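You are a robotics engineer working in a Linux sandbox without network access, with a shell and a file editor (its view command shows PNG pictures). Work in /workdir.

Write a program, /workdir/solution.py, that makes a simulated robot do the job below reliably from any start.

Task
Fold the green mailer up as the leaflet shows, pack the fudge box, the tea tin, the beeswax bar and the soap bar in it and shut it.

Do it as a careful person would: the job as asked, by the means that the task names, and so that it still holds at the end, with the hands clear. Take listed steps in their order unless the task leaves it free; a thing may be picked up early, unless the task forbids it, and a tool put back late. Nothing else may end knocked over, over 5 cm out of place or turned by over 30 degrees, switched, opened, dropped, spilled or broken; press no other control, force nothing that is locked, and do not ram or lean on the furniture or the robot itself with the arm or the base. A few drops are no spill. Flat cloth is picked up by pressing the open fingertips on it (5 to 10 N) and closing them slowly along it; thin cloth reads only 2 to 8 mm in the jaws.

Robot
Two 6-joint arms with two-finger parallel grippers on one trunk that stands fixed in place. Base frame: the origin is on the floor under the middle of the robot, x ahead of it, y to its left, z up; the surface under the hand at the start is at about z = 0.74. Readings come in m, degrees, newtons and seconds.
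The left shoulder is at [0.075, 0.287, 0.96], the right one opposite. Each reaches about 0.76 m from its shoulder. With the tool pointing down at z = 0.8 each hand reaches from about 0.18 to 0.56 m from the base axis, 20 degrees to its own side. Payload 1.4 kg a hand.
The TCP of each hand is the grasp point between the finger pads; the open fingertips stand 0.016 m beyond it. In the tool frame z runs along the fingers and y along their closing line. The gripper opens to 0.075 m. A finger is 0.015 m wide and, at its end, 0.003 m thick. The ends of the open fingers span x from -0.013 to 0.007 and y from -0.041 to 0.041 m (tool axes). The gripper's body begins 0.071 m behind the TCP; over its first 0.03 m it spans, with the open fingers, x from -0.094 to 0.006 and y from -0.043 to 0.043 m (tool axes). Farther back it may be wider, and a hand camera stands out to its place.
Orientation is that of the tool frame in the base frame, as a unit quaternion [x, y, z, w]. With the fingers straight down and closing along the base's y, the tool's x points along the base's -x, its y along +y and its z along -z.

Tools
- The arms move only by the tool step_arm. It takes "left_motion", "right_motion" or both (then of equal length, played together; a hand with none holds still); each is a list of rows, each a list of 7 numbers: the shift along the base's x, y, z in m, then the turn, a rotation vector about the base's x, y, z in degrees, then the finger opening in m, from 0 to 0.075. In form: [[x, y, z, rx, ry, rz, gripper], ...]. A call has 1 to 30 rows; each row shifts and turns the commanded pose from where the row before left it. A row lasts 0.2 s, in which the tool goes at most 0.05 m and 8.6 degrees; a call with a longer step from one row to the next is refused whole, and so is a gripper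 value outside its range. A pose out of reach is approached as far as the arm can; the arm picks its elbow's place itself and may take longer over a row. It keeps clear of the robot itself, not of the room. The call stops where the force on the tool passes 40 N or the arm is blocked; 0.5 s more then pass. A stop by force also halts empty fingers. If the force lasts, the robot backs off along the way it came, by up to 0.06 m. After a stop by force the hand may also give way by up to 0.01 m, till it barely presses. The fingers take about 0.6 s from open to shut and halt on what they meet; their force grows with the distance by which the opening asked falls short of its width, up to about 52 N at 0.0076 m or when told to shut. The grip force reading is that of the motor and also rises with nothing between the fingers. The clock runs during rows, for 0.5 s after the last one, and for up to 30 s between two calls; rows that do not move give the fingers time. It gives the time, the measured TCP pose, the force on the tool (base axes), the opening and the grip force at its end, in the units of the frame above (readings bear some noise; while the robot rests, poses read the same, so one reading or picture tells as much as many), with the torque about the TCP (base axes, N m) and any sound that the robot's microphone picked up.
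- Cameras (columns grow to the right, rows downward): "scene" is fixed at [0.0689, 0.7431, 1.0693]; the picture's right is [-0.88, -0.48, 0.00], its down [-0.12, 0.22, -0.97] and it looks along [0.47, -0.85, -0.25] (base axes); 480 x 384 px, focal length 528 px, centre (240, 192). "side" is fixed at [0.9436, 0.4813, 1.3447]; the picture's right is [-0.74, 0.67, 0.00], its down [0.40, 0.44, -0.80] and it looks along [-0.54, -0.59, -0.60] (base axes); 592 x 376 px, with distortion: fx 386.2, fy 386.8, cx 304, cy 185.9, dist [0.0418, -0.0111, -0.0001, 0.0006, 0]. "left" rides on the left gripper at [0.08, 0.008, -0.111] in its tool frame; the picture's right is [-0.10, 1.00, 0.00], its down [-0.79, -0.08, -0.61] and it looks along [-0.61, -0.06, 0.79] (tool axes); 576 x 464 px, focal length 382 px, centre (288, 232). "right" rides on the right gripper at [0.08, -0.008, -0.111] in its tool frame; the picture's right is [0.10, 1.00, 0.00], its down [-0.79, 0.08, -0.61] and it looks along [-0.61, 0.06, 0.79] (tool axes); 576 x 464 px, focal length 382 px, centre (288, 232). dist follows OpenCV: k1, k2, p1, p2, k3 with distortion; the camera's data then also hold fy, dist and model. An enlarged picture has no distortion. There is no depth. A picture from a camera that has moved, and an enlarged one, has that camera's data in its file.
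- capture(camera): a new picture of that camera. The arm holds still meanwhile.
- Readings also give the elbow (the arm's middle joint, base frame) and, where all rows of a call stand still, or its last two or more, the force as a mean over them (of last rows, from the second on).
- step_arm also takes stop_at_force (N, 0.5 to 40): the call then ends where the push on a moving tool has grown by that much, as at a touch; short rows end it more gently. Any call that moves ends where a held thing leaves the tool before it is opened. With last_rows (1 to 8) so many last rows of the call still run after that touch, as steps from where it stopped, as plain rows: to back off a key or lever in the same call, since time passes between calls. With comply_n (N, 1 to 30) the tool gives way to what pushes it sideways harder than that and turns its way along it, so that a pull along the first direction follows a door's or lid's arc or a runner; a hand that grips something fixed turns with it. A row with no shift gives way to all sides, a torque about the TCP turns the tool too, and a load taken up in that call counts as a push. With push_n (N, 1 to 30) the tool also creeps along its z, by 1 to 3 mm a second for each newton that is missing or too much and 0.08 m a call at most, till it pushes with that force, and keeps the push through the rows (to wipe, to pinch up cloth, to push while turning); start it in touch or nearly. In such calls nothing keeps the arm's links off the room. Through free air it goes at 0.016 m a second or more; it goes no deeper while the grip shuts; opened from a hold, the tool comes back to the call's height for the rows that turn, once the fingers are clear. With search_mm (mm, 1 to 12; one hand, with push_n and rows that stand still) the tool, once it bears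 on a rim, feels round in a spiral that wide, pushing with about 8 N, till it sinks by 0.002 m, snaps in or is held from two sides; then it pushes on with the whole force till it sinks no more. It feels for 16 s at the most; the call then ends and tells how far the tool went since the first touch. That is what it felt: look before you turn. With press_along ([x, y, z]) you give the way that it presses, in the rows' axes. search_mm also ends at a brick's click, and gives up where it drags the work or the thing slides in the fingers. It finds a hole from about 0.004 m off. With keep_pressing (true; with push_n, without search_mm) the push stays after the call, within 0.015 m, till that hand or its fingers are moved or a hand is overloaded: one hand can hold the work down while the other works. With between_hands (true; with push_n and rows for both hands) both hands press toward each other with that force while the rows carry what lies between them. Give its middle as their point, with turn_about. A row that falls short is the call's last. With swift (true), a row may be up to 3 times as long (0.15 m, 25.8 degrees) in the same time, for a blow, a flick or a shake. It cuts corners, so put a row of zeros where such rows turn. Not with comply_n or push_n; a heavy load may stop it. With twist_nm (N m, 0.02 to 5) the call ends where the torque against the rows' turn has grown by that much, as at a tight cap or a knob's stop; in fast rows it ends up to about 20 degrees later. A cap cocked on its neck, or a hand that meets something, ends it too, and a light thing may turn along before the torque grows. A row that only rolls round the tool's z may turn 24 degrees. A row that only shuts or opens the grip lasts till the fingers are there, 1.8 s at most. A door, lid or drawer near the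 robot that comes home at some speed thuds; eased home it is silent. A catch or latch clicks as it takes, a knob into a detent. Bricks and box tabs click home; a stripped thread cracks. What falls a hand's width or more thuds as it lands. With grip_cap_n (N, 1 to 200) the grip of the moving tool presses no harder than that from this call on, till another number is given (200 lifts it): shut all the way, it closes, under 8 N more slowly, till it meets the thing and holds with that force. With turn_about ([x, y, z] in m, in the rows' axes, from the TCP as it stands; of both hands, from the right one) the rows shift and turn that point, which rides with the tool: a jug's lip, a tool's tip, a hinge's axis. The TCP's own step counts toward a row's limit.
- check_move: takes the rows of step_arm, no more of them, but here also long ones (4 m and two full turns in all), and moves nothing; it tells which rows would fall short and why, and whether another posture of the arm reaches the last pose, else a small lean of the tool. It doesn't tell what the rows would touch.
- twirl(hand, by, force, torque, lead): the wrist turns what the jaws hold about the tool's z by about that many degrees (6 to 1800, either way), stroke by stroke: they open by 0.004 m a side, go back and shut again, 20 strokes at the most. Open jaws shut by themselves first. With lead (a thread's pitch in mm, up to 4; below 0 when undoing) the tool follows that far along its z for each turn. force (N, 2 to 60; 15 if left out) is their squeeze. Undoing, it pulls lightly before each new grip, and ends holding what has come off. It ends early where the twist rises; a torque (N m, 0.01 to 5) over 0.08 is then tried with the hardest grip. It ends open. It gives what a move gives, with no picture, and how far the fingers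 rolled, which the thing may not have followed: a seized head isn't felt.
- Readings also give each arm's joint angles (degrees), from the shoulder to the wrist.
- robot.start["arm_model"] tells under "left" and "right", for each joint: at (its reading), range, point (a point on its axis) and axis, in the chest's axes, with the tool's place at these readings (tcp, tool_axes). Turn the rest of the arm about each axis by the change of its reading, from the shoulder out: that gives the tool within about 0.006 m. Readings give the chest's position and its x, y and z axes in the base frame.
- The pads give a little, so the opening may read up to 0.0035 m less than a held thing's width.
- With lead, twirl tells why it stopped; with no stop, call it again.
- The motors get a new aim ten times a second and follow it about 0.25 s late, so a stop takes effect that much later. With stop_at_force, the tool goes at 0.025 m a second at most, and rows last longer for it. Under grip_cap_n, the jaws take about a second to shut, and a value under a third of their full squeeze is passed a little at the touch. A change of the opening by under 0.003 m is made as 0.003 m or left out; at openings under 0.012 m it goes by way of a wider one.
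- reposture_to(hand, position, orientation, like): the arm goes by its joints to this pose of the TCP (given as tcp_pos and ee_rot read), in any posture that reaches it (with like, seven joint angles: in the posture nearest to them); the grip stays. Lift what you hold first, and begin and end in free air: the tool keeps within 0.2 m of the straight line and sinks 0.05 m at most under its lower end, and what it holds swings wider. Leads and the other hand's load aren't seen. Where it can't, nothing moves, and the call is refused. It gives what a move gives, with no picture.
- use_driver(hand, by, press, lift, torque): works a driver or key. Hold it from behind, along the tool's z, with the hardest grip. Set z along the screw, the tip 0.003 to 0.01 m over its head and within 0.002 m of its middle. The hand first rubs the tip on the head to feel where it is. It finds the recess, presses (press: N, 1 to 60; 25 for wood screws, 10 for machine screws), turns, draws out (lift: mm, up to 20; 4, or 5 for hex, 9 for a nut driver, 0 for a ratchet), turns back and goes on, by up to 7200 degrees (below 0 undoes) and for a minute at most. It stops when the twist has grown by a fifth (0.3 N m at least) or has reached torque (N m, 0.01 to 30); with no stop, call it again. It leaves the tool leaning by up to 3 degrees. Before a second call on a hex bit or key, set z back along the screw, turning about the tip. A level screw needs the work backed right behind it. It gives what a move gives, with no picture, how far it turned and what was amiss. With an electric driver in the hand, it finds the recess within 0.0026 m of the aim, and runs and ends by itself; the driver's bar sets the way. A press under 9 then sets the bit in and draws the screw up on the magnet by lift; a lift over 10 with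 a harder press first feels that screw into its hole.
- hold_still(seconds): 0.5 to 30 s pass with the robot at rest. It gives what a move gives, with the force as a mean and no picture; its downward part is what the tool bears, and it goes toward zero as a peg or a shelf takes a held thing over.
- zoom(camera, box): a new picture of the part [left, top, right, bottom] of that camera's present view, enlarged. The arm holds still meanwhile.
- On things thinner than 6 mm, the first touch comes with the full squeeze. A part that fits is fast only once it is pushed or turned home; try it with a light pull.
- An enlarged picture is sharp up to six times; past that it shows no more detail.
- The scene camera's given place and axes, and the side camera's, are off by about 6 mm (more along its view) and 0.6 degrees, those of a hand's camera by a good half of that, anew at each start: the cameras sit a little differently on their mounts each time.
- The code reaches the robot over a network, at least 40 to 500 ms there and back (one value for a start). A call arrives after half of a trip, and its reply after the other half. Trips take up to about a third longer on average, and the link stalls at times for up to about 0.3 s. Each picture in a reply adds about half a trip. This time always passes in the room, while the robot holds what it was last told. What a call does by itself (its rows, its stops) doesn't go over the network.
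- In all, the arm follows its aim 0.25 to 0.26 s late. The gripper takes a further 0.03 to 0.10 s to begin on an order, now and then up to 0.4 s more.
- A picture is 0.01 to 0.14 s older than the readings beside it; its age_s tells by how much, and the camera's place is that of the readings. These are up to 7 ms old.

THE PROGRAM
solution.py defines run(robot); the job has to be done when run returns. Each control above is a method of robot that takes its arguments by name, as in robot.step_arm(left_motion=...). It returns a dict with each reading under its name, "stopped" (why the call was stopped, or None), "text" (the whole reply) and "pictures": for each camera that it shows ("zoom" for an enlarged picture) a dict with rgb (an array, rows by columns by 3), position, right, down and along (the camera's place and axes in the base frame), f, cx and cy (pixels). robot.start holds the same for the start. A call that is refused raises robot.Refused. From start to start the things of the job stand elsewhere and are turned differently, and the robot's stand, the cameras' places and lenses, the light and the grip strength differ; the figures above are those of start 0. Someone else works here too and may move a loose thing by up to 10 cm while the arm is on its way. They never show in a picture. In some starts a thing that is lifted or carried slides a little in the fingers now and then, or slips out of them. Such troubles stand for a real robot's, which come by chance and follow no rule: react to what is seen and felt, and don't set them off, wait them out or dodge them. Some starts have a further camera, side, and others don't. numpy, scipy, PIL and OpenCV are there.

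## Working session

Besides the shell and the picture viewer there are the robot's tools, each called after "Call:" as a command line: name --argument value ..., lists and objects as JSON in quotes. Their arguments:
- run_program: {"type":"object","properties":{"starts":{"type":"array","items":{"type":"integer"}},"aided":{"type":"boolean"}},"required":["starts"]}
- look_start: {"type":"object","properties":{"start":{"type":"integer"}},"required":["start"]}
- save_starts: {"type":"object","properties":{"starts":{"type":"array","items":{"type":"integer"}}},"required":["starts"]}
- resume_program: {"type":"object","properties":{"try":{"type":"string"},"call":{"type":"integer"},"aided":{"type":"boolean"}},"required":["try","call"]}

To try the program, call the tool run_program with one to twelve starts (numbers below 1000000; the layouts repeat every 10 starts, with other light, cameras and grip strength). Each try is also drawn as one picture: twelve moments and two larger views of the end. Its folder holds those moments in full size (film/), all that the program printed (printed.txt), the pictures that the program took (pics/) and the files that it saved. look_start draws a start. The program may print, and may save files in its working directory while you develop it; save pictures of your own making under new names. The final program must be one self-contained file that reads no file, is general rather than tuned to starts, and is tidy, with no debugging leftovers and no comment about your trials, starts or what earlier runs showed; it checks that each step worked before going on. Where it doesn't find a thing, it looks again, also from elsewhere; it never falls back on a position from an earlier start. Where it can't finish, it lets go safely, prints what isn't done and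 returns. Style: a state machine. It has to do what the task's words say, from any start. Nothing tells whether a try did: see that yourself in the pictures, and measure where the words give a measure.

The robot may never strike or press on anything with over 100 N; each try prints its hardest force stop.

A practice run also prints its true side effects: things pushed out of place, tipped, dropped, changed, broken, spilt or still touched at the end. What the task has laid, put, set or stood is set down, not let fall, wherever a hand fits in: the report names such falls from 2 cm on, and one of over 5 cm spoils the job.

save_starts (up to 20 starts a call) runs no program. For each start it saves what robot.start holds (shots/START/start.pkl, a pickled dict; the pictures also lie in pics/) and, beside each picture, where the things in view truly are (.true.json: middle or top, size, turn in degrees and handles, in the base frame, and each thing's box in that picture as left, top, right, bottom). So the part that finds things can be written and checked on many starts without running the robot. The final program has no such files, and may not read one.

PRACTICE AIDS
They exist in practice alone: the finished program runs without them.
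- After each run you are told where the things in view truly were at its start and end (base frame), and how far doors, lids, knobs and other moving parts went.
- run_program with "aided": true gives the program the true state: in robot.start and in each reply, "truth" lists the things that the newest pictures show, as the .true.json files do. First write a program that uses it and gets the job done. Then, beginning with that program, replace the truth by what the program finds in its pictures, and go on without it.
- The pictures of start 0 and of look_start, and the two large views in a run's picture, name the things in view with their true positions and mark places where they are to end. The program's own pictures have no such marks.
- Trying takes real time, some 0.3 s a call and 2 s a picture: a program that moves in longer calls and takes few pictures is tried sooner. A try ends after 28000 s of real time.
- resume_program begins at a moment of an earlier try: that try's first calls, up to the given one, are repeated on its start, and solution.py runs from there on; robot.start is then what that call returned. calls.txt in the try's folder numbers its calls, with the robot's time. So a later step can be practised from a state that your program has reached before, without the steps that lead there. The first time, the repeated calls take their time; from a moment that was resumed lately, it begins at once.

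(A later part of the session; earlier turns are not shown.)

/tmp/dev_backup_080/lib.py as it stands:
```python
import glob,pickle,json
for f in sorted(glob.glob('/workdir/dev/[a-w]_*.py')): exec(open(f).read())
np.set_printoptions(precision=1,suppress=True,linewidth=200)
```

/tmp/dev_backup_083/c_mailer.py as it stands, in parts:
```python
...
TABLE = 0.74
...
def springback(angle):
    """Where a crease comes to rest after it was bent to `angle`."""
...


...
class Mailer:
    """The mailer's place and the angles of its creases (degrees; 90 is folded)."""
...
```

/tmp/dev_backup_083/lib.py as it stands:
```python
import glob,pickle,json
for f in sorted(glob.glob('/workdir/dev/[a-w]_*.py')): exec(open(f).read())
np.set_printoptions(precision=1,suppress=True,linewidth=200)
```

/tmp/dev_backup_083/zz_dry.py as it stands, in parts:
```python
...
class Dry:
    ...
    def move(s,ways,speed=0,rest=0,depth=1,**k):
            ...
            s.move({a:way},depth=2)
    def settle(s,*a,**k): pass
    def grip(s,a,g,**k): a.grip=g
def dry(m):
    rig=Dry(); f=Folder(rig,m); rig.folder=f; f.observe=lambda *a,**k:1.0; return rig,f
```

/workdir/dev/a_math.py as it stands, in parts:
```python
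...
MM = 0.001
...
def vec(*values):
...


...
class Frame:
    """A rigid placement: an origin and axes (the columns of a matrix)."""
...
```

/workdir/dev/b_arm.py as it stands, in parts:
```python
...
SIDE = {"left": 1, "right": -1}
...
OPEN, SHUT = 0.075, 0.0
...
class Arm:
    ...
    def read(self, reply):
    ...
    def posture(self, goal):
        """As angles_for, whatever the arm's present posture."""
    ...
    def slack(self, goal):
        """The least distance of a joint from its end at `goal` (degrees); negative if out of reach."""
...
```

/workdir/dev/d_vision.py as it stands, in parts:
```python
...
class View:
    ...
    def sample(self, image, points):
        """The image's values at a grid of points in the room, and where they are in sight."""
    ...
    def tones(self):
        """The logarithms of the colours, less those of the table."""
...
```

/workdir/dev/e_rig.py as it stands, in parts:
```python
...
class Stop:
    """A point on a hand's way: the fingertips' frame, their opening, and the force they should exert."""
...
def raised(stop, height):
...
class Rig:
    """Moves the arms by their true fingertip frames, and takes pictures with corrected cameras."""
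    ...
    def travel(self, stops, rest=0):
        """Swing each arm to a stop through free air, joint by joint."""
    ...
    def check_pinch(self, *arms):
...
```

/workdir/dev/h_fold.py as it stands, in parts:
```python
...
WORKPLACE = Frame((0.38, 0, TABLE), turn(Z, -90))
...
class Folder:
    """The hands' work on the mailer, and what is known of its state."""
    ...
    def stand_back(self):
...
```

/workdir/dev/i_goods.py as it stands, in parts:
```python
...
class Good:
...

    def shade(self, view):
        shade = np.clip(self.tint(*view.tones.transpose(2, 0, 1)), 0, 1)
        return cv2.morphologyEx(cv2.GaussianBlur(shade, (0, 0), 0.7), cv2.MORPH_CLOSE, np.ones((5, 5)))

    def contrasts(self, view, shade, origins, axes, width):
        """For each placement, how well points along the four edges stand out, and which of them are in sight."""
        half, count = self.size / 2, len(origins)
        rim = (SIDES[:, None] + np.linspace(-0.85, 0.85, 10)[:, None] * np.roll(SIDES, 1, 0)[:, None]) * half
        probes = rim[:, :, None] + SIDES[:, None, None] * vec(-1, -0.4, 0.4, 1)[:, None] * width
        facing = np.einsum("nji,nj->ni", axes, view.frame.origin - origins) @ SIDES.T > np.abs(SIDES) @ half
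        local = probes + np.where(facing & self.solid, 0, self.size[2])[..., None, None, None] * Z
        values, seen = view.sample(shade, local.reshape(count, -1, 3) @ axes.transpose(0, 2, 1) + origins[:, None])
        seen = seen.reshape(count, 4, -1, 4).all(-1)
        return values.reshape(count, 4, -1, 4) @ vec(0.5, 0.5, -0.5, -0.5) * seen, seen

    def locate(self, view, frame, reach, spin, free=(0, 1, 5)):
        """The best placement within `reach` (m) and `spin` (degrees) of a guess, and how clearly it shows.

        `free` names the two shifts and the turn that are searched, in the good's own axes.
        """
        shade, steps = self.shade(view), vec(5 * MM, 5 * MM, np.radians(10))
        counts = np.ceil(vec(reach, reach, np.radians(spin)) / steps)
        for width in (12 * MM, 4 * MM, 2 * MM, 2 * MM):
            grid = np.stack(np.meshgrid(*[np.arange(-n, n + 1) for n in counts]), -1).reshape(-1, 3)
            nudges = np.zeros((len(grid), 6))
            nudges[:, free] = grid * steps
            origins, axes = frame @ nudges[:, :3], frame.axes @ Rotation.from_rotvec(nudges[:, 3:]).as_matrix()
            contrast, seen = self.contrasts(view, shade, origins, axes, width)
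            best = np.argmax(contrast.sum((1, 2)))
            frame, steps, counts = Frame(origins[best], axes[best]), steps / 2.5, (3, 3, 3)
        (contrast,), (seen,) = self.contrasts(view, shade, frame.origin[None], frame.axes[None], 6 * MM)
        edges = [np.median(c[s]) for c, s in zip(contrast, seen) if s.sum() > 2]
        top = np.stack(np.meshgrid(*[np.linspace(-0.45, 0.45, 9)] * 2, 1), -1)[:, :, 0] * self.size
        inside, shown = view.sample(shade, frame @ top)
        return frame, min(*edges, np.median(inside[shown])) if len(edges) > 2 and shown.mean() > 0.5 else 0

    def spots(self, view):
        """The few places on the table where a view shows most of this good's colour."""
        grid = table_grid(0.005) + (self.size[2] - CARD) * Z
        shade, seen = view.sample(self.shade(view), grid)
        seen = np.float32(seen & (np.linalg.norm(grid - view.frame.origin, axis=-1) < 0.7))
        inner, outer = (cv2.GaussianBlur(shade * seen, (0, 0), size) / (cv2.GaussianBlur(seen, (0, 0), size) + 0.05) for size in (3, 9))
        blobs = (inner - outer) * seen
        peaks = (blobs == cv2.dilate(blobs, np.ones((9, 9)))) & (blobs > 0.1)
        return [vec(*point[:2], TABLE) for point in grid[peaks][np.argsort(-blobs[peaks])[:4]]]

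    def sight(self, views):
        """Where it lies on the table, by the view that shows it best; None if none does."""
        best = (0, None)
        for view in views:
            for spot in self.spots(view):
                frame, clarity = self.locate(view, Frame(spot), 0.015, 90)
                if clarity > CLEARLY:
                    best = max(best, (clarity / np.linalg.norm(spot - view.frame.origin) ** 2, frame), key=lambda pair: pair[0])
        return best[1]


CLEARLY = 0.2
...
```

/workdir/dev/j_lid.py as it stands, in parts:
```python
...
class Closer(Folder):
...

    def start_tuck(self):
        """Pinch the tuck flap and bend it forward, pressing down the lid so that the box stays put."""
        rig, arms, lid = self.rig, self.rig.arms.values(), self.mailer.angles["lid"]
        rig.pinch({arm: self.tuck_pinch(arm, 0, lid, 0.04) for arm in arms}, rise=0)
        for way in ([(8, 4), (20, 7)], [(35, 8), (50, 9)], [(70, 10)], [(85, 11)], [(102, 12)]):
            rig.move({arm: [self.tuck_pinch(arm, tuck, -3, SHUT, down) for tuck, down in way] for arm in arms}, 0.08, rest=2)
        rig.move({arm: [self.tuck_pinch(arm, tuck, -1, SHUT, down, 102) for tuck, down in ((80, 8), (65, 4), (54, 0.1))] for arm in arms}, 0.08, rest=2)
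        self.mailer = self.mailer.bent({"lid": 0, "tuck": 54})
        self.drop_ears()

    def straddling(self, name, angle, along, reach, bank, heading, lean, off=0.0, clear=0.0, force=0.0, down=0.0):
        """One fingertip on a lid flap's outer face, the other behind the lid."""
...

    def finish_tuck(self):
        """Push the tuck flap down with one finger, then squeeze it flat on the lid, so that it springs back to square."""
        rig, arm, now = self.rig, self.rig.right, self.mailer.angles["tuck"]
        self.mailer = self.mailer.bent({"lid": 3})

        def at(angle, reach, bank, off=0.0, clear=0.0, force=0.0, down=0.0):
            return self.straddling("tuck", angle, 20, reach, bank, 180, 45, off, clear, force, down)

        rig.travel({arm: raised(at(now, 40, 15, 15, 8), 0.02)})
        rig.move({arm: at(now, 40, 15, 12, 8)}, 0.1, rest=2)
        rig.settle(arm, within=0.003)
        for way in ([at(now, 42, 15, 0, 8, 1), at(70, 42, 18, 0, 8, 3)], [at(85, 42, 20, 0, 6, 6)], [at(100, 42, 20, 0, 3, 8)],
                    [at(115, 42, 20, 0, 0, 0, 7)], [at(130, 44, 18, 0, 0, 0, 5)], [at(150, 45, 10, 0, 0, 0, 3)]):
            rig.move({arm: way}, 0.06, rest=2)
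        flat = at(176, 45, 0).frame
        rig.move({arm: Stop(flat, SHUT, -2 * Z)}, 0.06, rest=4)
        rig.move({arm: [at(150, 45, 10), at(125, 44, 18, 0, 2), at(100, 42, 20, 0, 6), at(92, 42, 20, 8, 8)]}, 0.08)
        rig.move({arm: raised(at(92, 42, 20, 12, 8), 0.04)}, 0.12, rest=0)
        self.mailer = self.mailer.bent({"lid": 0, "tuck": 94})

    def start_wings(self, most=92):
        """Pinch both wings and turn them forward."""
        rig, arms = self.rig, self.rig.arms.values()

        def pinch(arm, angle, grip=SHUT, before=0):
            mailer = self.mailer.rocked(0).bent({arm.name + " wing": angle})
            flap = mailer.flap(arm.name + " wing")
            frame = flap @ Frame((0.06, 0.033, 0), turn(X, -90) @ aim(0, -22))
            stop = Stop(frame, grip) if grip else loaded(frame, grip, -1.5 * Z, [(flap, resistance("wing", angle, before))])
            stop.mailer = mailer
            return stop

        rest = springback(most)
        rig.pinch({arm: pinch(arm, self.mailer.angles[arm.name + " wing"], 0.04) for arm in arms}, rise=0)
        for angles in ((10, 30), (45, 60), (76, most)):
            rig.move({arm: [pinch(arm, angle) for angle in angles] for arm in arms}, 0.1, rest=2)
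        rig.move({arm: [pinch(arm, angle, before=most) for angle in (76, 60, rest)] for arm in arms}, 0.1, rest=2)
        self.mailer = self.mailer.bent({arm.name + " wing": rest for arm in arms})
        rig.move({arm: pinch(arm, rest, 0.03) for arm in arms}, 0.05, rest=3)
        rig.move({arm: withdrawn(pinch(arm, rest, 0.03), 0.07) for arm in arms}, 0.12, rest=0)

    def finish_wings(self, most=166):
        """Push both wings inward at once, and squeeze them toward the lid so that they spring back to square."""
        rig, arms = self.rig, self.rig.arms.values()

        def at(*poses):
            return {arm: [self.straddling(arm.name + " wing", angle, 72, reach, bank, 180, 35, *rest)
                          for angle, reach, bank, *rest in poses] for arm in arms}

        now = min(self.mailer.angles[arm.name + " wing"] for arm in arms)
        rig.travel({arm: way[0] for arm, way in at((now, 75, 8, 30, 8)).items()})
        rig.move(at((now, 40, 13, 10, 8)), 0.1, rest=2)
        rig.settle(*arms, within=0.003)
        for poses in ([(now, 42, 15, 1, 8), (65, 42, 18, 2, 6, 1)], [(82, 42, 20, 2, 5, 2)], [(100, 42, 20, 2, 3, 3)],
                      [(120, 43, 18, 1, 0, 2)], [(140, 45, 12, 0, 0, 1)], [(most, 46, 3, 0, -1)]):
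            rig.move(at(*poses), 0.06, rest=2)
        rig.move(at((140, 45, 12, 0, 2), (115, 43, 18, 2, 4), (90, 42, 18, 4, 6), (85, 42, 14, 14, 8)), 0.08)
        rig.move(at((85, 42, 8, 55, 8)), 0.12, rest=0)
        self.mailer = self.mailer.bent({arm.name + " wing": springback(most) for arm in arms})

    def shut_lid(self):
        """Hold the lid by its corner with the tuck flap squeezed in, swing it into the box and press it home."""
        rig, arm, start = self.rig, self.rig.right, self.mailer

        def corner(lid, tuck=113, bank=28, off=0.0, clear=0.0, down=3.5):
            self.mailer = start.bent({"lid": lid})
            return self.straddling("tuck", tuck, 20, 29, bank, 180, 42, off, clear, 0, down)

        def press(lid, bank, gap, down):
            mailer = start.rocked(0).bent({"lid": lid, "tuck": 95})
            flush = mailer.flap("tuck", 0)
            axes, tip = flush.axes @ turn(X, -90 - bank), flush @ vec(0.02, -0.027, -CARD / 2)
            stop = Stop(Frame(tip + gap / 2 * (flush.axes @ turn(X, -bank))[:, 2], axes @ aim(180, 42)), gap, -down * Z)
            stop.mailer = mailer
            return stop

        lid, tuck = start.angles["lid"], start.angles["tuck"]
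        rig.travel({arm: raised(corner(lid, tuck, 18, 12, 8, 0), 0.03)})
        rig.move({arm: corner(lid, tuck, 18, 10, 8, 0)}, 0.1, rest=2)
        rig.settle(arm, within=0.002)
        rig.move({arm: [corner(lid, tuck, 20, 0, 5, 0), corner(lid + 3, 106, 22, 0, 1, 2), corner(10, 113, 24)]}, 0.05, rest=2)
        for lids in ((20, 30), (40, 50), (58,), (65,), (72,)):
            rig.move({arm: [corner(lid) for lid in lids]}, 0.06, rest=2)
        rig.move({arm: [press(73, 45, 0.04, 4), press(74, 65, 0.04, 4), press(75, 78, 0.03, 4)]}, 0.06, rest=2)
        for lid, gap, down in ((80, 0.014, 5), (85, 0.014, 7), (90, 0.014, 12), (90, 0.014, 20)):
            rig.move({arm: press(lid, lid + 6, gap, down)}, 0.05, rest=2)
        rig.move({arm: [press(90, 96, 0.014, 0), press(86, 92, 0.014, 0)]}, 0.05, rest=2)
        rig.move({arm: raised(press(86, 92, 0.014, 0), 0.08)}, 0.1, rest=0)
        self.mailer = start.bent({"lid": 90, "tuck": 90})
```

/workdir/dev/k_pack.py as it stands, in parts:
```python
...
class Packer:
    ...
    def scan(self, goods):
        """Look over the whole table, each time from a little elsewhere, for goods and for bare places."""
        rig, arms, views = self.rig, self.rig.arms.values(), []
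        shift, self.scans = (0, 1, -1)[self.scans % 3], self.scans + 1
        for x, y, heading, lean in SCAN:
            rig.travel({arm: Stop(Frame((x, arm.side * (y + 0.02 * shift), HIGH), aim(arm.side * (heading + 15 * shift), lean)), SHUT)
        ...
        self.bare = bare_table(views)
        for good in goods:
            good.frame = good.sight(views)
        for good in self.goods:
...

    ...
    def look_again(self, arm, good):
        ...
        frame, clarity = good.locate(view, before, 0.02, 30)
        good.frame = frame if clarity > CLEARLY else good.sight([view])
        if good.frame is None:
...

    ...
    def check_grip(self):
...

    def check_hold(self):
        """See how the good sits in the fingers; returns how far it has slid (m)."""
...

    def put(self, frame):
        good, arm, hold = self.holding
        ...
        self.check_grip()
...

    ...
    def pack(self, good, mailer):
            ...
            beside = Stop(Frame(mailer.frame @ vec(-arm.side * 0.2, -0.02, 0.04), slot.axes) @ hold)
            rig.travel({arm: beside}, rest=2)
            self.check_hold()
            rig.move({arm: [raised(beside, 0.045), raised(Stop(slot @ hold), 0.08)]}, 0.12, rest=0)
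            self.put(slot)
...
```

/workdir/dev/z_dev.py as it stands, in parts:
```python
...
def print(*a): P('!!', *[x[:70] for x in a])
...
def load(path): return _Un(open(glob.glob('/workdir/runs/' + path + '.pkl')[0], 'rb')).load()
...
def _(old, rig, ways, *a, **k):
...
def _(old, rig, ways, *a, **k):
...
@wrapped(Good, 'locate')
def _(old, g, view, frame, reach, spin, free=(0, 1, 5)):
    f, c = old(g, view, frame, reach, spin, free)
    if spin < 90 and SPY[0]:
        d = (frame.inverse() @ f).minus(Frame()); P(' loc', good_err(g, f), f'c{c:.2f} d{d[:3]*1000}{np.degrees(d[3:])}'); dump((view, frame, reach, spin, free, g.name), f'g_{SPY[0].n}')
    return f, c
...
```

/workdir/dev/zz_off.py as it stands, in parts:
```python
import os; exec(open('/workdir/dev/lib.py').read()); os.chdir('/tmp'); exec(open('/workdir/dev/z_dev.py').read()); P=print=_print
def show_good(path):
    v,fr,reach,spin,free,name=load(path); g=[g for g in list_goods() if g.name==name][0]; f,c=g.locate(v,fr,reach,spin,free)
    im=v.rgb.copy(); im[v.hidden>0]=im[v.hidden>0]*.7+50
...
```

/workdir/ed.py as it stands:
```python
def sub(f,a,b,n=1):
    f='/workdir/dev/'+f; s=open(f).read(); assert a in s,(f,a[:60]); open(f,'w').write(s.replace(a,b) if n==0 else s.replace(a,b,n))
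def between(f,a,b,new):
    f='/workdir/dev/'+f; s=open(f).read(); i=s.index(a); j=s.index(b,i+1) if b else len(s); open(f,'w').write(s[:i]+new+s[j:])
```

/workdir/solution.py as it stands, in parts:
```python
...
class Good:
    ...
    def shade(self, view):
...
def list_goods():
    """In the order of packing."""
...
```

Call:
resume_program --try "089_start4" --call 401 --aided true

```text
start 4: the program ran to its end; ended at 932 s after 142 calls; force stops 0; side effects: none; picture: runs/090_start4/film.png
truly, at the start (base frame, m): green mailer middle [0.433, -0.01, 0.741], turned -111.0 degrees; fudge box middle [0.356, 0.246, 0.749], turned -53.0 degrees; green mailer inside top [0.436, -0.011, 0.743], turned -111.0 degrees; tea tin middle [0.486, 0.392, 0.749], turned 112.0 degrees; beeswax bar middle [0.4, -0.333, 0.748], turned -3.0 degrees; soap bar middle [0.68, -0.422, 0.749], turned 9.0 degrees; green mailer left front ear middle [0.392, 0.151, 0.741], turned to -0.0 degrees (shut 90.0, open 0.0); green mailer front wall middle [0.342, 0.026, 0.741], turned to 0.0 degrees (shut 90.0, open 0.0); green mailer left outer wall middle [0.484, 0.121, 0.741], turned to 0.0 degrees (shut 90.0, open 0.0); green mailer left wall top middle [0.496, 0.153, 0.741], turned to 0.0 degrees (shut 90.0, open 0.0); green mailer right front ear middle [0.293, -0.1, 0.741], turned to -0.0 degrees (shut 90.0, open 0.0); green mailer left inner wall middle [0.509, 0.185, 0.741], turned to 0.0 degrees (shut 90.0, open 0.0); green mailer right outer wall middle [0.382, -0.14, 0.741], turned to 0.0 degrees (shut 90.0, open 0.0); green mailer right wall top middle [0.369, -0.173, 0.741], turned to 0.0 degrees (shut 90.0, open 0.0); green mailer right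 inner wall middle [0.357, -0.204, 0.741], turned to 0.0 degrees (shut 90.0, open 0.0); green mailer left back ear middle [0.572, 0.081, 0.741], turned to 0.0 degrees (shut 90.0, open 0.0)
truly, at the end (base frame, m): green mailer middle [0.393, -0.007, 0.741], turned -90.0 degrees; fudge box middle [0.379, 0.429, 0.749], turned 24.0 degrees; tea tin middle [0.486, 0.392, 0.749], turned 112.0 degrees; beeswax bar middle [0.427, -0.07, 0.751], turned 90.0 degrees; soap bar middle [0.516, -0.43, 0.749], turned 10.0 degrees; green mailer left lid wing middle [0.461, 0.114, 0.871], turned to 0.1 degrees (shut 90.0, open 0.0); green mailer right lid wing middle [0.463, -0.127, 0.871], turned to -1.2 degrees (shut 90.0, open 0.0); green mailer right wall top middle [0.394, -0.112, 0.805], turned to 80.0 degrees (shut 90.0, open 0.0); green mailer left wall top middle [0.393, 0.098, 0.805], turned to 80.4 degrees (shut 90.0, open 0.0); green mailer right front ear middle [0.357, -0.112, 0.772], turned to 89.6 degrees (shut 90.0, open 0.0); green mailer left front ear middle [0.356, 0.098, 0.772], turned to 89.6 degrees (shut 90.0, open 0.0); green mailer right outer wall middle [0.394, -0.115, 0.773], turned to 89.6 degrees (shut 90.0, open 0.0); green mailer left outer wall middle [0.393, 0.102, 0.773], turned to 89.6 degrees (shut 90.0, open 0.0); green mailer right inner wall middle [0.394, -0.108, 0.775], turned to 99.2 degrees (shut 90.0, open 0.0); green mailer right back ear middle [0.431, -0.112, 0.772], turned to 89.6 degrees (shut 90.0, open 0.0); green mailer tuck flap middle [0.463, -0.006, 0.962], turned to -0.0 degrees (shut 90.0, open 0.0)
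truly, parts that move: green mailer left front ear turns from 90 (shut) to 0 (open) degrees: -0 at the start, -35.1 to 153.5 on the way, 89.6 at the end; green mailer front wall turns from 90 (shut) to 0 (open) degrees: 0 at the start, 0 to 121.8 on the way, 89.1 at the end; green mailer left outer wall turns from 90 (shut) to 0 (open) degrees: 0 at the start, 0 to 90.4 on the way, 89.6 at the end; green mailer left wall top turns from 90 (shut) to 0 (open) degrees: 0 at the start, -0.6 to 98.1 on the way, 80.4 at the end; green mailer right front ear turns from 90 (shut) to 0 (open) degrees: -0 at the start, -35.2 to 156.6 on the way, 89.6 at the end; green mailer left inner wall turns from 90 (shut) to 0 (open) degrees: 0 at the start, -0.5 to 108.1 on the way, 98.9 at the end; green mailer right outer wall turns from 90 (shut) to 0 (open) degrees: 0 at the start, 0 to 90.4 on the way, 89.6 at the end; green mailer right wall top turns from 90 (shut) to 0 (open) degrees: 0 at the start, 0 to 90.4 on the way, 80 at the end
```

```bash
cd /workdir; ./lg 090 150 | sed 's/ LfE=.*//; s/ front=.*//' | head -60; ls runs/090*/ | grep "g_\|scan" | tr '\n' ' '
```

```text
# 090_start4
== pack @401 t=737
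 see 386 -1 -90 t0 err [-7 5] 0 sh 0.58
== pack @415 t=0
 loc bees [ 374 -438] -25 e[-6 6] -1 c0.72 d[-1.3 1.2 0. ][ 0. 0. -0.6]
 loc bees [ 369 -182] 96 e[ 0 30] 6 c0.00 d[ 17.6 -0. -17.1][ 0. -15.4 -0. ]
 put bees [423 -59] 90 e[-4 11] 0 t0
 see 386 -1 -90 t0 err [-7 6] 0 sh 0.51
== pack @439 t=0
 loc tea [482 397] -69 e[-4 5] -1 c0.03 d[ 5. -2. 0.][ 0. 0. -1.4]
!! pack: the tea tin is not where it was
== pack @443 t=0
 see 385 -1 -90 t0 err [-8 6] 0 sh 0.52
 scan tea [484 402] -68 e[-2 10] -0;
== pack @475 t=0
 loc tea [482 397] -69 e[-4 5] -1 c0.02 d[ 3.7 -3.2 0. ][ 0. 0. -0.6]
!! pack: the tea tin is not where it was
== pack @479 t=0
 see 385 -1 -90 t0 err [-8 6] 0 sh 0.51
 scan tea [483 402] -69 e[-3 10] -1;
== pack @509 t=0
 loc tea [482 397] -69 e[-4 5] -1 c0.02 d[ 3.5 -3.1 0. ][0. 0. 0.]
!! pack: the tea tin is not where it was
== pack @513 t=0
 see 385 -1 -90 t0 err [-8 6] 0 sh 0.51
 scan tea [483 401] -68 e[-3 9] -0;
STOPPED at pack
g_418.pkl g_426.pkl g_443.pkl g_479.pkl g_513.pkl scan_475.pkl scan_509.pkl scan_543.pkl 
```

```bash
cd /workdir; cat dev/d_vision.py | sed -n 1,75p; python3 - <<'E'
exec(open('/workdir/dev/zz_off.py').read())
ims=[show_good('090*/g_%d'%n) for n in (418,426,443)]
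v,fr,reach,spin,free,name=load('090*/g_443'); g=[g for g in list_goods() if g.name==name][0]
ims.append(np.uint8(np.dstack([g.shade(v)*255]*3)))
cv2.imwrite('/tmp/a.png',np.vstack([np.hstack(ims[:2]),np.hstack(ims[2:])]))
E
```

```text
# ---------------------------------------------------------------- seeing

def camera_frame(picture):
    return Frame(picture["position"], orthonormal(np.c_[picture["right"], picture["down"], picture["along"]]))


class View:
    """A picture, the camera's place, and how well that place is known (m, radians)."""

    def __init__(self, picture, frame, spread):
        self.rgb, self.f, self.centre = picture["rgb"], picture["f"], vec(picture["cx"], picture["cy"])
        self.frame, self.spread = frame, np.repeat(spread, 3)
        self.hidden = np.zeros(self.rgb.shape[:2], np.uint8)
        colours = self.rgb.astype(np.float32)
        self.green = cv2.GaussianBlur(colours[..., 1] - np.maximum(colours[..., 0], colours[..., 2]), (0, 0), 0.7)

    def project(self, points):
        local = self.frame.inverse() @ points
        return local[..., :2] / np.maximum(local[..., 2:], 0.005) * self.f + self.centre

    def on_plane(self, pixels, height):
        rays = np.c_[(np.atleast_2d(pixels) - self.centre) / self.f, np.ones(len(np.atleast_2d(pixels)))] @ self.frame.axes.T
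        return self.frame.origin + rays * (height - self.frame.origin[2]) / np.minimum(rays[:, 2:], -1e-3)

    def sample(self, image, points):
        """The image's values at a grid of points in the room, and where they are in sight."""
        x, y = np.float32(np.moveaxis(self.project(points) - 0.5, -1, 0))
        seen = cv2.remap(1 - self.hidden, x, y, cv2.INTER_NEAREST) > 0
        return cv2.remap(image, x, y, cv2.INTER_LINEAR), seen

    def hide(self, hulls, margin):
        mask = np.zeros_like(self.hidden)
        for hull in hulls:
            if ((self.frame.inverse() @ hull)[:, 2] > 0.005).any():
                cv2.fillConvexPoly(mask, cv2.convexHull(np.int32(np.clip(self.project(hull), -9999, 9999))), 1)
        self.hidden |= cv2.dilate(mask, cv2.getStructuringElement(cv2.MORPH_ELLIPSE, (2 * margin + 1,) * 2))

    @cached_property
    def wood(self):
        red, _, blue = self.rgb.transpose(2, 0, 1).astype(np.float32)
        return (red - blue > 0.15 * red + 8) & (self.hidden == 0)

    def lightest_wood(self):
        colours = self.rgb[self.wood | ~self.wood.any()]
        return np.median(colours[colours[:, 1] >= np.percentile(colours[:, 1], 30)], 0).astype(np.float32)

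    @cached_property
    def tones(self):
        """The logarithms of the colours, less those of the table."""
        return np.log((self.rgb + np.float32(12)) / (self.table_colour + 12))

    @cached_property
    def green_edges(self):
        """Points where green ends, with the directions that lead out of it."""
        box = np.ones((7, 7), np.uint8)
        high, low = cv2.dilate(self.green, box), cv2.erode(self.green, box)
        excess = self.green - (high + np.minimum(low, 0)) / 2
        inside = np.uint8((excess > 0) & (high > 12) & (self.green > 3))
        rim = inside > cv2.erode(inside, cv2.getStructuringElement(cv2.MORPH_CROSS, (3, 3)))
        rim &= (low < 0.3 * high) & (self.hidden == 0)
        y, x = np.nonzero(rim[3:-3, 3:-3])
        y, x = y + 3, x + 3
        slope = np.c_[cv2.Sobel(self.green, cv2.CV_32F, 1, 0)[y, x], cv2.Sobel(self.green, cv2.CV_32F, 0, 1)[y, x]] / 8
        steep = np.linalg.norm(slope, axis=1) + 1e-6
        out = -slope / steep[:, None]
        return np.c_[x, y] + 0.5 + out * np.clip(excess[y, x] / steep, -1, 1.2)[:, None], out


COARSE = (30, 20, 12, 8, 5, 3, 2, 1.5, 1, 1, 1)
FINE = COARSE[3:]


def edge_terms(view, mailer, scale):
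```

View /tmp/a.png

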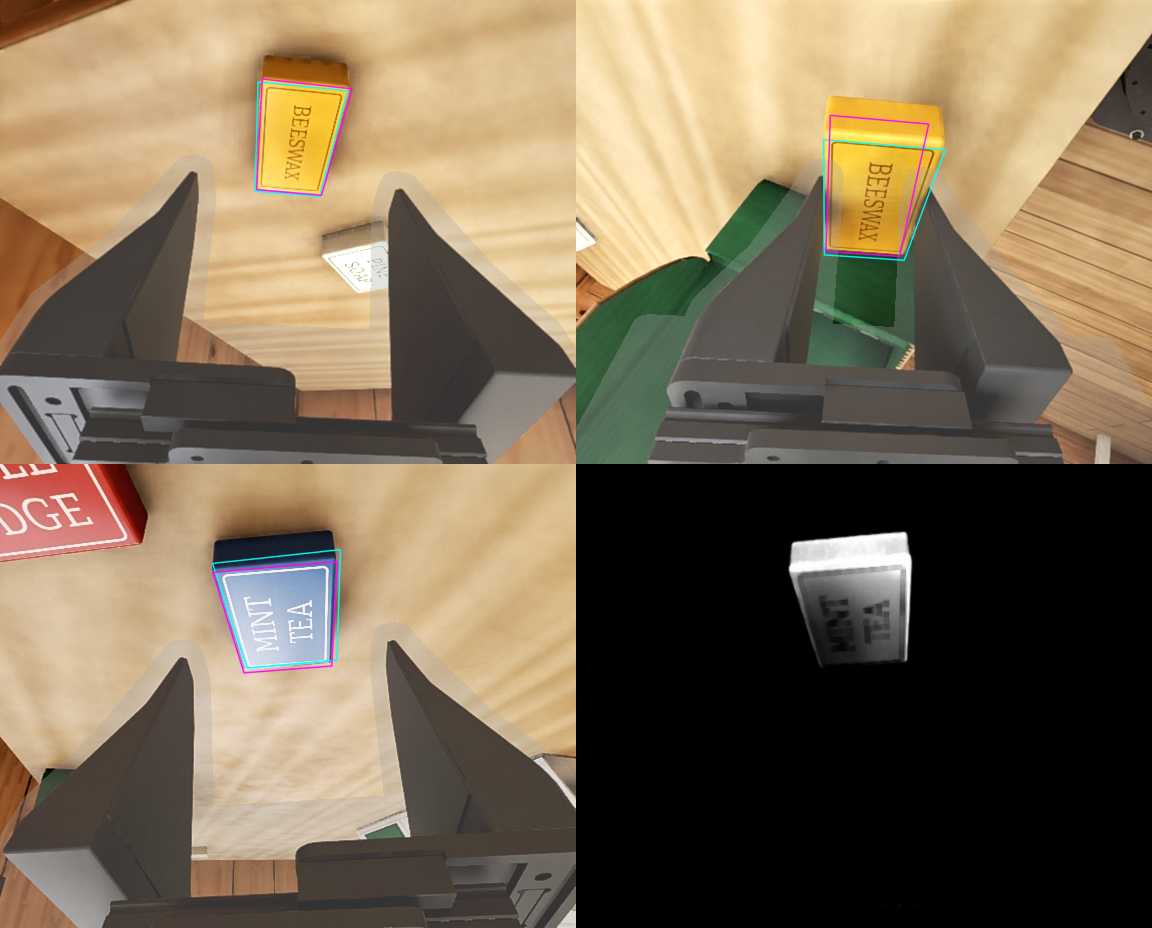

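```bash
cd /workdir; sed -n 75,205p dev/d_vision.py; ls runs/*/g_*.pkl runs/*/scan_*.pkl | tr '\n' ' '
```

```text
def edge_terms(view, mailer, scale):
    """Match a view's green edges with the mailer's: weights, misses and their slopes by each unknown."""
    pixels, normals = view.green_edges
    points, outward, tangent, owner = mailer.visible_edges(view.frame.origin)
    spots = view.project(points)
    along = view.project(points + 1e-4 * tangent) - spots
    length = np.linalg.norm(along, axis=1, keepdims=True) + 1e-12
    across = along[:, ::-1] * [-1, 1] / length
    across *= np.sign(((view.project(points + 1e-4 * outward) - spots) * across).sum(1))[:, None]
    stress = 2 * max(scale, 5)
    k = cKDTree(np.c_[spots, across * stress]).query(np.c_[pixels, normals * stress])[1]
    points, across, offset = points[k], across[k], pixels - spots[k]
    miss = (offset * across).sum(1)
    aside = np.maximum(np.abs((offset * along[k] / length[k]).sum(1)) - length[k, 0] * PATTERN.SPACING / 2e-4, 0)
    weight = ((normals * across).sum(1) > 0.7) / (1 + (miss ** 2 + aside ** 2) / (1.5 * scale) ** 2) ** 2
    local = view.frame.inverse() @ points
    depth = np.maximum(local[:, 2:], 0.005)
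    slope = np.c_[across / depth, -(across * local[:, :2]).sum(1, keepdims=True) / depth ** 2] @ view.frame.axes.T * view.f
    creases = [np.cross(f.axes @ axis, points - f @ crease)
               for f, axis, crease in zip(mailer.panels(), PATTERN.axis, PATTERN.crease)]
    by_angles = np.einsum("kni,ni->nk", np.array(creases), slope) * PATTERN.moves_with[owner[k]]
    by_mailer = np.c_[slope, np.cross(points - mailer.frame.origin, slope), by_angles]
    return weight, miss, by_mailer, -np.c_[slope, np.cross(points - view.frame.origin, slope)]


def fit(views, mailer, place=(1e-6,) * 6, creases=None, scales=FINE):
    """Adjust the mailer and the views' cameras, each within its spread, till the edges agree.

    Returns the mailer, the share of edges explained in each view, and the information matrix.
    """
    first, frames, names = mailer, [v.frame for v in views], PATTERN.names
    own = 6 + len(names)
    spread = np.r_[place, np.radians([(creases or {}).get(n, 1e-4) for n in names]), *[v.spread for v in views]]
    for scale in scales:
        information, shares = np.zeros((len(spread),) * 2), []
        pull = -np.r_[mailer.frame.minus(first.frame), np.radians([mailer.angles[n] - first.angles[n] for n in names]),
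                      *[v.frame.minus(f) for v, f in zip(views, frames)]] / spread ** 2
        for i, view in enumerate(views):
            weight, miss, by_mailer, by_camera = edge_terms(view, mailer, scale)
            shares.append(weight.sum() / max(len(weight), 100))
            columns = np.r_[:own, own + 6 * i:own + 6 * i + 6]
            slopes = np.c_[by_mailer, by_camera]
            weighted = slopes.T * weight / (8 * scale ** 2)
            information[np.ix_(columns, columns)] += weighted @ slopes
            pull[columns] += weighted @ miss
        step = spread * np.linalg.solve(information * spread * spread[:, None] + np.eye(len(spread)), pull * spread)
        mailer = Mailer(mailer.frame.nudged(step[:6]),
                        {n: mailer.angles[n] + d for n, d in zip(names, np.degrees(step[6:own]))})
        for view, nudge in zip(views, step[own:].reshape(-1, 6)):
            view.frame = view.frame.nudged(nudge)
    return mailer, shares, information


def refit(views, mailer, doubts=(), rocking=False):
    """Fit the mailer anew, trying several angles for the creases in doubt; also the share of edges explained."""
    frames = [view.frame for view in views]
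    place = (0.015, 0.015, 0.01, 0.1, 0.02, 0.1) if rocking else (0.015, 0.015, 0.0005, 0.003, 0.003, 0.1)
    creases = {name: 15 if name in doubts else 4 for name in PATTERN.names[1:]}

    def attempt(guess):
        for view, frame in zip(views, frames):
            view.frame = frame
        found, shares, _ = fit(views, guess, place, creases, COARSE)
        return found, np.mean(shares)

    guesses = [mailer.rocked(0), mailer.rocked(mailer.angles["back"])] if rocking else [mailer]
    best = max(map(attempt, guesses), key=lambda result: result[1])
    for name in doubts:
        others = [attempt(best[0].bent({name: mailer.angles[name] + step})) for step in (-50, -25, 25)]
        best = max(best, *others, key=lambda result: result[1])
    return attempt(best[0])


CELL = 0.005


def table_grid(cell):
    """Points of the table's plane in front of the robot; rows run along y."""
    x, y = np.meshgrid(np.arange(-0.1, 1.0, cell), np.arange(-0.75, 0.75, cell))
    return np.stack([x, y, np.full_like(x, TABLE + CARD)], -1)


def search_blank(views):
    """The flat blank's rough place, and the share of it that the views bear out."""
    cell = 0.005
    grid = table_grid(cell)
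    votes, counts = np.zeros(grid.shape[:2], np.float32), 1e-6
    for view in views:
        vote, seen = view.sample(np.float32(np.where(view.green > 10, 1, -1 * view.wood)), grid)
        votes, counts = votes + vote * seen, counts + np.abs(vote) * seen
    votes = np.float32(votes / np.maximum(counts, 1))
    offsets = np.stack(np.meshgrid(*[np.arange(-70, 71) * cell] * 2), -1)
    best = (-np.inf, None)
    for yaw in range(-180, 180, 3):
        shape = np.float32(PATTERN.panel_at(offsets @ turn(Z, yaw)[:2, :2]) >= 0)
        _, score, _, (column, row) = cv2.minMaxLoc(cv2.filter2D(votes, -1, shape / shape.sum(), borderType=cv2.BORDER_CONSTANT))
        if score > best[0]:
            best = (score, Frame((*grid[row, column, :2], TABLE), turn(Z, yaw)))
    return Mailer(best[1]), best[0]


def bare_table(views):
    """Which cells of the table's grid show nothing but the table."""
    grid, votes = table_grid(CELL), 0
    for view in views:
        tones, seen = view.sample(cv2.GaussianBlur(view.tones, (0, 0), 2), grid)
        plain = (np.abs(tones[..., 1] + 0.05) < 0.3) & (np.ptp(tones, axis=-1) < 0.22)
        votes = votes + np.where(plain, 1, -1) * seen / np.linalg.norm(grid - view.frame.origin, axis=-1) ** 4
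    return cv2.medianBlur(np.uint8(votes > 0), 3) > 0


def fingertip_marks(gap):
    return np.array([(0.0055, side * (gap / 2 + 0.0012), 0) for side in (1, -1)])


def find_fingertips(view, expected):
    """The pixels of the two fingertips' ends, or None where they do not stand out."""
    light, found = view.rgb.max(2).astype(np.float32), []
    for x, y in np.int32(expected):
        patch = cv2.resize(light[y - 32:y + 40, x - 32:x + 32], None, fx=4, fy=4, interpolation=cv2.INTER_LINEAR)
        dark, bright = np.percentile(patch, 4), np.percentile(patch, 55)
        solid = cv2.morphologyEx(np.uint8(patch < (dark + bright) / 2), cv2.MORPH_OPEN, np.ones((9, 9), np.uint8))
        _, labels, stats, _ = cv2.connectedComponentsWithStats(solid)
        if bright < dark + 50 or len(stats) < 2:
            return None
        rows, columns = np.nonzero(labels == 1 + np.argmax(stats[1:, cv2.CC_STAT_AREA]))
        end = columns[rows < rows.min() + 12]
        if rows.min() < 4 or np.ptp(end) > 56:
            return None
        found.append((x - 32 + (end.mean() + 0.5) / 4, y - 32 + rows.min() / 4))
    return np.array(found)
runs/084_start4/g_52.pkl runs/084_start4/g_67.pkl runs/084_start4/g_85.pkl runs/084_start4/g_88.pkl runs/084_start4/scan_49.pkl runs/085_start4/g_89.pkl runs/085_start4/g_96.pkl runs/090_start4/g_418.pkl runs/090_start4/g_426.pkl runs/090_start4/g_443.pkl runs/090_start4/g_479.pkl runs/090_start4/g_513.pkl runs/090_start4/scan_475.pkl runs/090_start4/scan_509.pkl runs/090_start4/scan_543.pkl 
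```

```bash
cd /workdir/runs; for d in 084* 089* 090*; do echo $d; ls --time-style=+%T -l $d | awk '{print $6,$7}' | sort | sed -n '2,3p;$p' | tr '\n' ' '; ls $d/pics | grep -c png; done; ls --time-style=+%T -l 089*/c_* | awk '{print $6,$7}' | sort | sed 's/089_start4.//' | tr '\n' ' '
```

```text
084_start4
00:00:00 calls.txt 00:00:00 film.png 19:02:46 film 31
089_start4
00:00:00 calls.txt 00:00:00 film.png 19:41:19 film 17
090_start4
00:00:00 calls.txt 00:00:00 film.png 19:59:09 film 46
19:28:55 c_215.pkl 19:30:08 c_234.pkl 19:32:09 c_260.pkl 19:33:26 c_287.pkl 19:34:23 c_308.pkl 19:35:36 c_338.pkl 19:38:38 c_378.pkl 19:40:50 c_401.pkl 
```

```bash
cd /workdir; python3 - <<'E'
from ed import *
between('i_goods.py','    def shade(self, view):','    def contrasts(','''    def shade(self, view, lenient=False):
        """Where a view shows its colour; `lenient` adds whatever is bluer or pinker than wood, as glare leaves it."""
        red, green, blue = view.tones.transpose(2, 0, 1)
        shade = np.clip(self.tint(red, green, blue), 0, 1)
        if lenient:
            shade = np.maximum(shade, np.minimum(3 * np.maximum(blue - red - 0.17, red + blue - 2 * green - 0.12), 0.7))
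        return cv2.morphologyEx(cv2.GaussianBlur(shade, (0, 0), 0.7), cv2.MORPH_CLOSE, np.ones((5, 5)))

''')
between('i_goods.py','    def locate(self','    def spots(','''    def locate(self, view, frame, reach, spin):
        """The best place on the table within `reach` (m) and `spin` (degrees) of a guess, and how clearly it shows."""
        shade, steps = self.shade(view, self.solid), vec(5 * MM, 5 * MM, np.radians(10))
        counts = np.ceil(vec(reach, reach, np.radians(spin)) / steps)
        for width in (12 * MM, 4 * MM, 2 * MM, 2 * MM):
            nudges = np.stack(np.meshgrid(*[np.arange(-n, n + 1) for n in counts]), -1).reshape(-1, 3) * steps
            origins, axes = frame @ (nudges * (X + Y)), frame.axes @ Rotation.from_rotvec(nudges * Z).as_matrix()
            best = np.argmax(self.contrasts(view, shade, origins, axes, width)[0].sum((1, 2)))
            frame, steps, counts = Frame(origins[best], axes[best]), steps / 2.5, (3, 3, 3)
        (contrast,), (seen,) = self.contrasts(view, shade, frame.origin[None], frame.axes[None], 6 * MM)
        edges = [np.median(c[s]) for c, s in zip(contrast, seen) if s.sum() > 2]
        return frame, min(*edges, 1.5 * self.presence(view, frame)) if len(edges) > 2 else 0

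    def presence(self, view, frame):
        """How much of its colour a view shows at a place."""
        spread = np.linspace(-0.45, 0.45, 9)
        points = np.stack(np.meshgrid(spread, spread, (0.3 if self.solid else 1, 1)), -1).reshape(18, 9, 3) * self.size
        values, seen = view.sample(self.shade(view), frame @ points)
        return values[seen].mean() if seen.mean() > 0.5 else 0

''')
sub('i_goods.py','''    def sight(self, views):
        """Where it lies on the table, by the view that shows it best; None if none does."""
        best = (0, None)
        for view in views:
            for spot in self.spots(view):
                frame, clarity = self.locate(view, Frame(spot), 0.015, 90)
                if clarity > CLEARLY:
''','''    def sight(self, views, goods):
        """Where it lies on the table, apart from the other goods, by the view that shows it best; None if none does."""
        best, taken = (0, None), [good.frame.origin for good in goods if good is not self and good.frame]
        for view in views:
            for spot in self.spots(view):
                frame, clarity = self.locate(view, Frame(spot), 0.015, 90)
                if clarity > CLEARLY and all(np.linalg.norm(frame.origin - place) > 0.03 for place in taken):
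''')
sub('k_pack.py','''        for good in goods:
            good.frame = good.sight(views)''','''        for good in sorted(goods, key=lambda good: not good.solid):
            good.frame = good.sight(views, self.goods)''')
sub('k_pack.py','good.sight([view])','good.sight([view], self.goods)')
between('k_pack.py','    def check_hold(self)','    def put(self','')
sub('k_pack.py','''            rig.travel({arm: beside}, rest=2)
            self.check_hold()
''','''            rig.travel({arm: beside})
            self.check_grip()
''')
sub('z_dev.py','''def _(old, g, view, frame, reach, spin, free=(0, 1, 5)):
    f, c = old(g, view, frame, reach, spin, free)''','''def _(old, g, view, frame, reach, spin):
    f, c = old(g, view, frame, reach, spin); free=0''')
sub('z_dev.py',"f'c{c:.2f} d{d[:3]*1000}{np.degrees(d[3:])}'","f'c{c:.2f} d{np.round(d[:2]*1000).astype(int)}'")
sub('zz_off.py','g.locate(v,fr,reach,spin,free)','g.locate(v,fr,reach,spin)')
E
cd dev; cat lib.py; cat > /tmp/t1.py <<'E'
exec(open('/workdir/dev/zz_off.py').read())
import sys
pat=sys.argv[1]
for f in sorted(glob.glob(f'/workdir/runs/{pat}/g_*.pkl')):
    v,fr,reach,spin,free,name=load(f[14:-4])
    if free and free[1]==2: continue
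    g=[g for g in list_goods() if g.name==name][0]; fr2,c=g.locate(v,fr,reach,spin); print(f[14:-4],name[:4],f'c{c:.2f} p{g.presence(v,fr2):.2f}',np.round(fr2.origin[:2]*1000),round(fr2.yaw))
for f in sorted(glob.glob(f'/workdir/runs/{pat}/scan_*.pkl'))[:int(sys.argv[2])]:
    vs,TT=load(f[14:-4]); G=list_goods(); out=[]; t0=time.time()
    for g in sorted(G,key=lambda g:not g.solid):
        g.frame=g.sight(vs,G); t=TT.get(g.name)
        out.append(g.name[:4]+(' none' if g.frame is None else f" {np.round((g.frame.origin[:2]-t['centre'][:2])*1000).astype(int)} {(g.frame.yaw-t['yaw']+90)%180-90:.0f}" if t else ' ?'))
    print(f[14:-4],*out,f'{time.time()-t0:.0f}s')
E
python3 /tmp/t1.py '0[89]*' 2
```

```text
import glob,pickle,json
for f in sorted(glob.glob('/workdir/dev/[a-w]_*.py')): exec(open(f).read())
np.set_printoptions(precision=1,suppress=True,linewidth=200)
084_start4/g_52 fudg c0.68 p0.61 [348. 254.] -53
084_start4/g_67 bees c0.76 p0.91 [ 397. -329.] -3
084_start4/g_85 soap c-0.00 p0.00 [ 691. -395.] -17
084_start4/g_88 soap c0.00 p0.00 [ 712. -479.] -1
085_start4/g_89 soap c0.94 p0.98 [ 706. -478.] 11
085_start4/g_96 soap c1.00 p0.99 [ 511. -422.] 11
090_start4/g_418 bees c0.72 p0.96 [ 374. -438.] -25
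090_start4/g_443 tea  c0.55 p0.37 [482. 397.] -69
090_start4/g_479 tea  c0.53 p0.35 [482. 398.] -68
090_start4/g_513 tea  c0.51 p0.34 [481. 398.] -69
084_start4/scan_49 bees [-5  8] 1 tea  [-5 10] 0 fudg [-8  7] -0 soap [-3 -1] -1 1s
090_start4/scan_475 bees none tea  [-3  9] -0 fudg [-6 10] -1 soap [-6  6] 0 1s
```

```bash
cd /workdir; python3 - <<'E'
from ed import *
sub('zz_dry.py','f=Folder(rig,m)','f=Closer(rig,m)')
sub('zz_dry.py','    def settle(s,*a,**k): pass','    def settle(s,*a,**k): pass\n    def check_pinch(s,*a): pass\n    pinch=Rig.pinch')
sub('j_lid.py','''        flat = at(176, 45, 0).frame
        rig.move({arm: Stop(flat, SHUT, -2 * Z)}, 0.06, rest=4)
''','''        rig.move({arm: at(most, 45, 3, 0, -1, 0, 2)}, 0.06, rest=3)
''')
sub('j_lid.py','def finish_tuck(self):','def finish_tuck(self, most=168):')
sub('j_lid.py','"tuck": 94})','"tuck": springback(most)})')
E
cat > /tmp/t2.py <<'E'
exec(open('/workdir/dev/zz_dry.py').read())
A={'front':89,'back':88}
for h in SIDE: A|={h+' outer':90,h+' top':90,h+' inner':90,h+' front ear':90,h+' back ear':90}
for x in (0.365,0.385):
    print('x',x); rig,f=dry(Mailer(Frame((x,0,TABLE),WORKPLACE.axes),A)); rig.cards=False
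    import io,contextlib; b=io.StringIO()
    with contextlib.redirect_stdout(b):
        for n in ('start_tuck','finish_tuck','start_wings','finish_wings','shut_lid'): getattr(f,n)(); f.stand_back()
    for l in b.getvalue().split('\n'):
        w=l.split()
        if len(w)>2 and w[1]=='r' and any(k in w and int(w[w.index(k)+1].split('@')[0])<t for k,t in (('slack',6),('body',12),('other',15))): print(' ',l)
E
python3 /tmp/t2.py
```

```text
x 0.365
  start_tuck:19 r slack -10@0
  start_tuck:20 r slack -3@0
  shut_lid:112 r slack -9@7
  shut_lid:113 r slack -3@0
  shut_lid:115 r slack 2@0
x 0.385
  start_tuck:19 r slack -9@0
  start_tuck:20 r slack -2@0
  finish_tuck:44 r slack -5@7
  finish_tuck:45 r slack -1@0
  finish_tuck:52 r slack -7@0
  stand_back:81 r slack -3@0
  shut_lid:112 r slack -14@7
  shut_lid:113 r slack -13@0
  shut_lid:115 r slack -14@0
```

```bash
cat > /tmp/t3.py <<'E'
exec(open('/workdir/dev/zz_dry.py').read())
A={'front':89,'back':88}
for h in SIDE: A|={h+' outer':90,h+' top':90,h+' inner':90,h+' front ear':90,h+' back ear':90}
print(np.degrees(R.range).T)
for x in (0.365,0.38,0.395):
    rig,f=dry(Mailer(Frame((x,0,TABLE),WORKPLACE.axes),A))
    for nm,a in (('ft0',lambda lean,b:raised(f.straddling('tuck',54,20,40,15+b,180,lean,15,8),0.02)),('ft9',lambda lean,b:raised(f.straddling('tuck',92,20,42,20+b,180,lean,12,8),0.04)),('sl0',lambda lean,b:raised(f.straddling('tuck',90,20,29,18+b,180,lean,12,8),0.02)),('sl1',lambda lean,b:f.straddling('tuck',106,20,29,22+b,180,lean,0,1))):
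        print(x,nm,*[f'L{lean}b{b}:{R.slack(a(lean,b).frame):.0f}' for lean in (42,50,58) for b in (0,-8)], np.degrees(R.posture(a(45,0).frame)[0]).round())
E
python3 /tmp/t3.py; grep -n "def check" -A22 /workdir/dev/zz_check.py | head -50
```

```text
[[-148.  -88.    2.  -88.    2. -118.]
 [ 173.  118.  175.   88.  178.  118.]]
0.365 ft0 L42b0:-0 L42b-8:5 L50b0:5 L50b-8:17 L58b0:19 L58b-8:28 [ 23.  44.  45.  83.  43. -56.]
0.365 ft9 L42b0:-14 L42b-8:4 L50b0:6 L50b-8:17 L58b0:19 L58b-8:28 [ 23.  46.  45.  86.  41. -56.]
0.365 sl0 L42b0:-6 L42b-8:10 L50b0:10 L50b-8:21 L58b0:22 L58b-8:31 [ 23.  45.  51.  80.  42. -56.]
0.365 sl1 L42b0:1 L42b-8:15 L50b0:14 L50b-8:25 L58b0:26 L58b-8:30 [ 23.  47.  56.  76.  40. -56.]
0.38 ft0 L42b0:-32 L42b-8:-3 L50b0:-4 L50b-8:11 L58b0:12 L58b-8:22 [ 23.  50.  35.  87.  43. -57.]
0.38 ft9 L42b0:-3 L42b-8:-5 L50b0:-4 L50b-8:10 L58b0:12 L58b-8:22 [ 23.  49.  39.  87.  41. -56.]
0.38 sl0 L42b0:-16 L42b-8:2 L50b0:1 L50b-8:14 L58b0:16 L58b-8:25 [ 23.  51.  40.  86.  42. -57.]
0.38 sl1 L42b0:-11 L42b-8:7 L50b0:6 L50b-8:19 L58b0:19 L58b-8:29 [ 22.  52.  46.  81.  40. -58.]
0.395 ft0 L42b0:-48 L42b-8:-15 L50b0:-17 L50b-8:3 L58b0:4 L58b-8:16 [ 22.  51.  33.  87.  43. -57.]
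0.395 ft9 L42b0:-52 L42b-8:-16 L50b0:-6 L50b-8:2 L58b0:4 L58b-8:16 [ 22.  51.  37.  87.  41. -56.]
0.395 sl0 L42b0:-44 L42b-8:-8 L50b0:-10 L50b-8:7 L58b0:8 L58b-8:19 [ 22.  54.  33.  87.  42. -57.]
0.395 sl1 L42b0:-28 L42b-8:-2 L50b0:-4 L50b-8:12 L58b0:12 L58b-8:23 [ 22.  59.  34.  87.  40. -58.]
50:def check(arm,stop,m,other=None,skip=0.0,lim=15,tag='',quiet=False,ignore=()):
51-    c=cloud(stop,skip=skip); near=[]; cp=caps(arm,joints(arm,stop))[:NH]
52-    axis=np.concatenate([np.linspace(a,b,6) for a,b in cp])
53-    allp=np.vstack([*c.values(),axis]); names=np.r_[np.repeat(list(c),[len(v) for v in c.values()]),np.repeat(_capn[:NH],6)]; rad=np.r_[np.zeros(len(allp)-6*NH),np.repeat(_caps[:NH,6],6)]
54-    for k,F in enumerate(m.panels()):
55-        if PATTERN.names[k] in ignore: continue
56-        loc=F.inverse()@allp; lo,hi=PATTERN.outlines[k].min(0),PATTERN.outlines[k].max(0)
57-        sel=np.nonzero((np.abs(loc[:,2])<rad+lim*MM+.003)&(loc[:,:2]>lo-lim*MM-rad[:,None]).all(1)&(loc[:,:2]<hi+lim*MM+rad[:,None]).all(1))[0]
58-        if len(sel):
59-            d=(_trees[k].query(loc[sel])[0]-rad[sel])*1000-1.5
60-            if d.min()<lim: near.append((round(d.min()),PATTERN.names[k],str(names[sel[d.argmin()]])))
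61-    body=(np.hypot(np.maximum(allp[:,0]-.162,0),np.maximum(allp[:,2]-.85,0))-rad).min()*1000
62-    cc=caps(arm,cq(arm,stop),stop.grip or 0); ax=np.concatenate([np.linspace(a,b,6) for a,b in cc]); body=min(body,(np.hypot(np.maximum(ax[:,0]-.162,0),np.maximum(ax[:,2]-.85,0))-np.repeat(_caps[:,6],6)).min()*1000)
63-    table=(allp[:,2]-rad)[names!='finger'].min()*1000-740; sl=stop.slack
64-    q=cq(arm,stop); sl=min(sl,np.degrees(min((q-arm.range[:,0]).min(),(arm.range[:,1]-q).min())))
65-    od=apart(arm,stop,other) if other is not None else (99,'')
66-    if not quiet: print(f'{str(tag):10s} slack {sl:5.0f} body {body:4.0f} table {table:4.0f} other {od[0]:4.0f} {od[1]}',*[f'{d}:{p}/{n}' for d,p,n in sorted(near)])
67-    return sl,body,table,od[0],sorted(near)
68-M0=Frame((.39,0,TABLE),turn(Z,-90))
69-def margin(arm,stop,m,other=None,skip=.02,ignore=(),slackw=1.5,otherm=15,lim=30):
70-    sl,body,table,od,near=check(arm,stop,m,other,skip=skip,lim=lim,quiet=True,ignore=ignore)
71-    return min([sl*slackw,body,table,od-otherm,lim]+[n[0] for n in near[:1]])
72-def opt(f,lo,hi,n=400,seed=0,x0=None):
```

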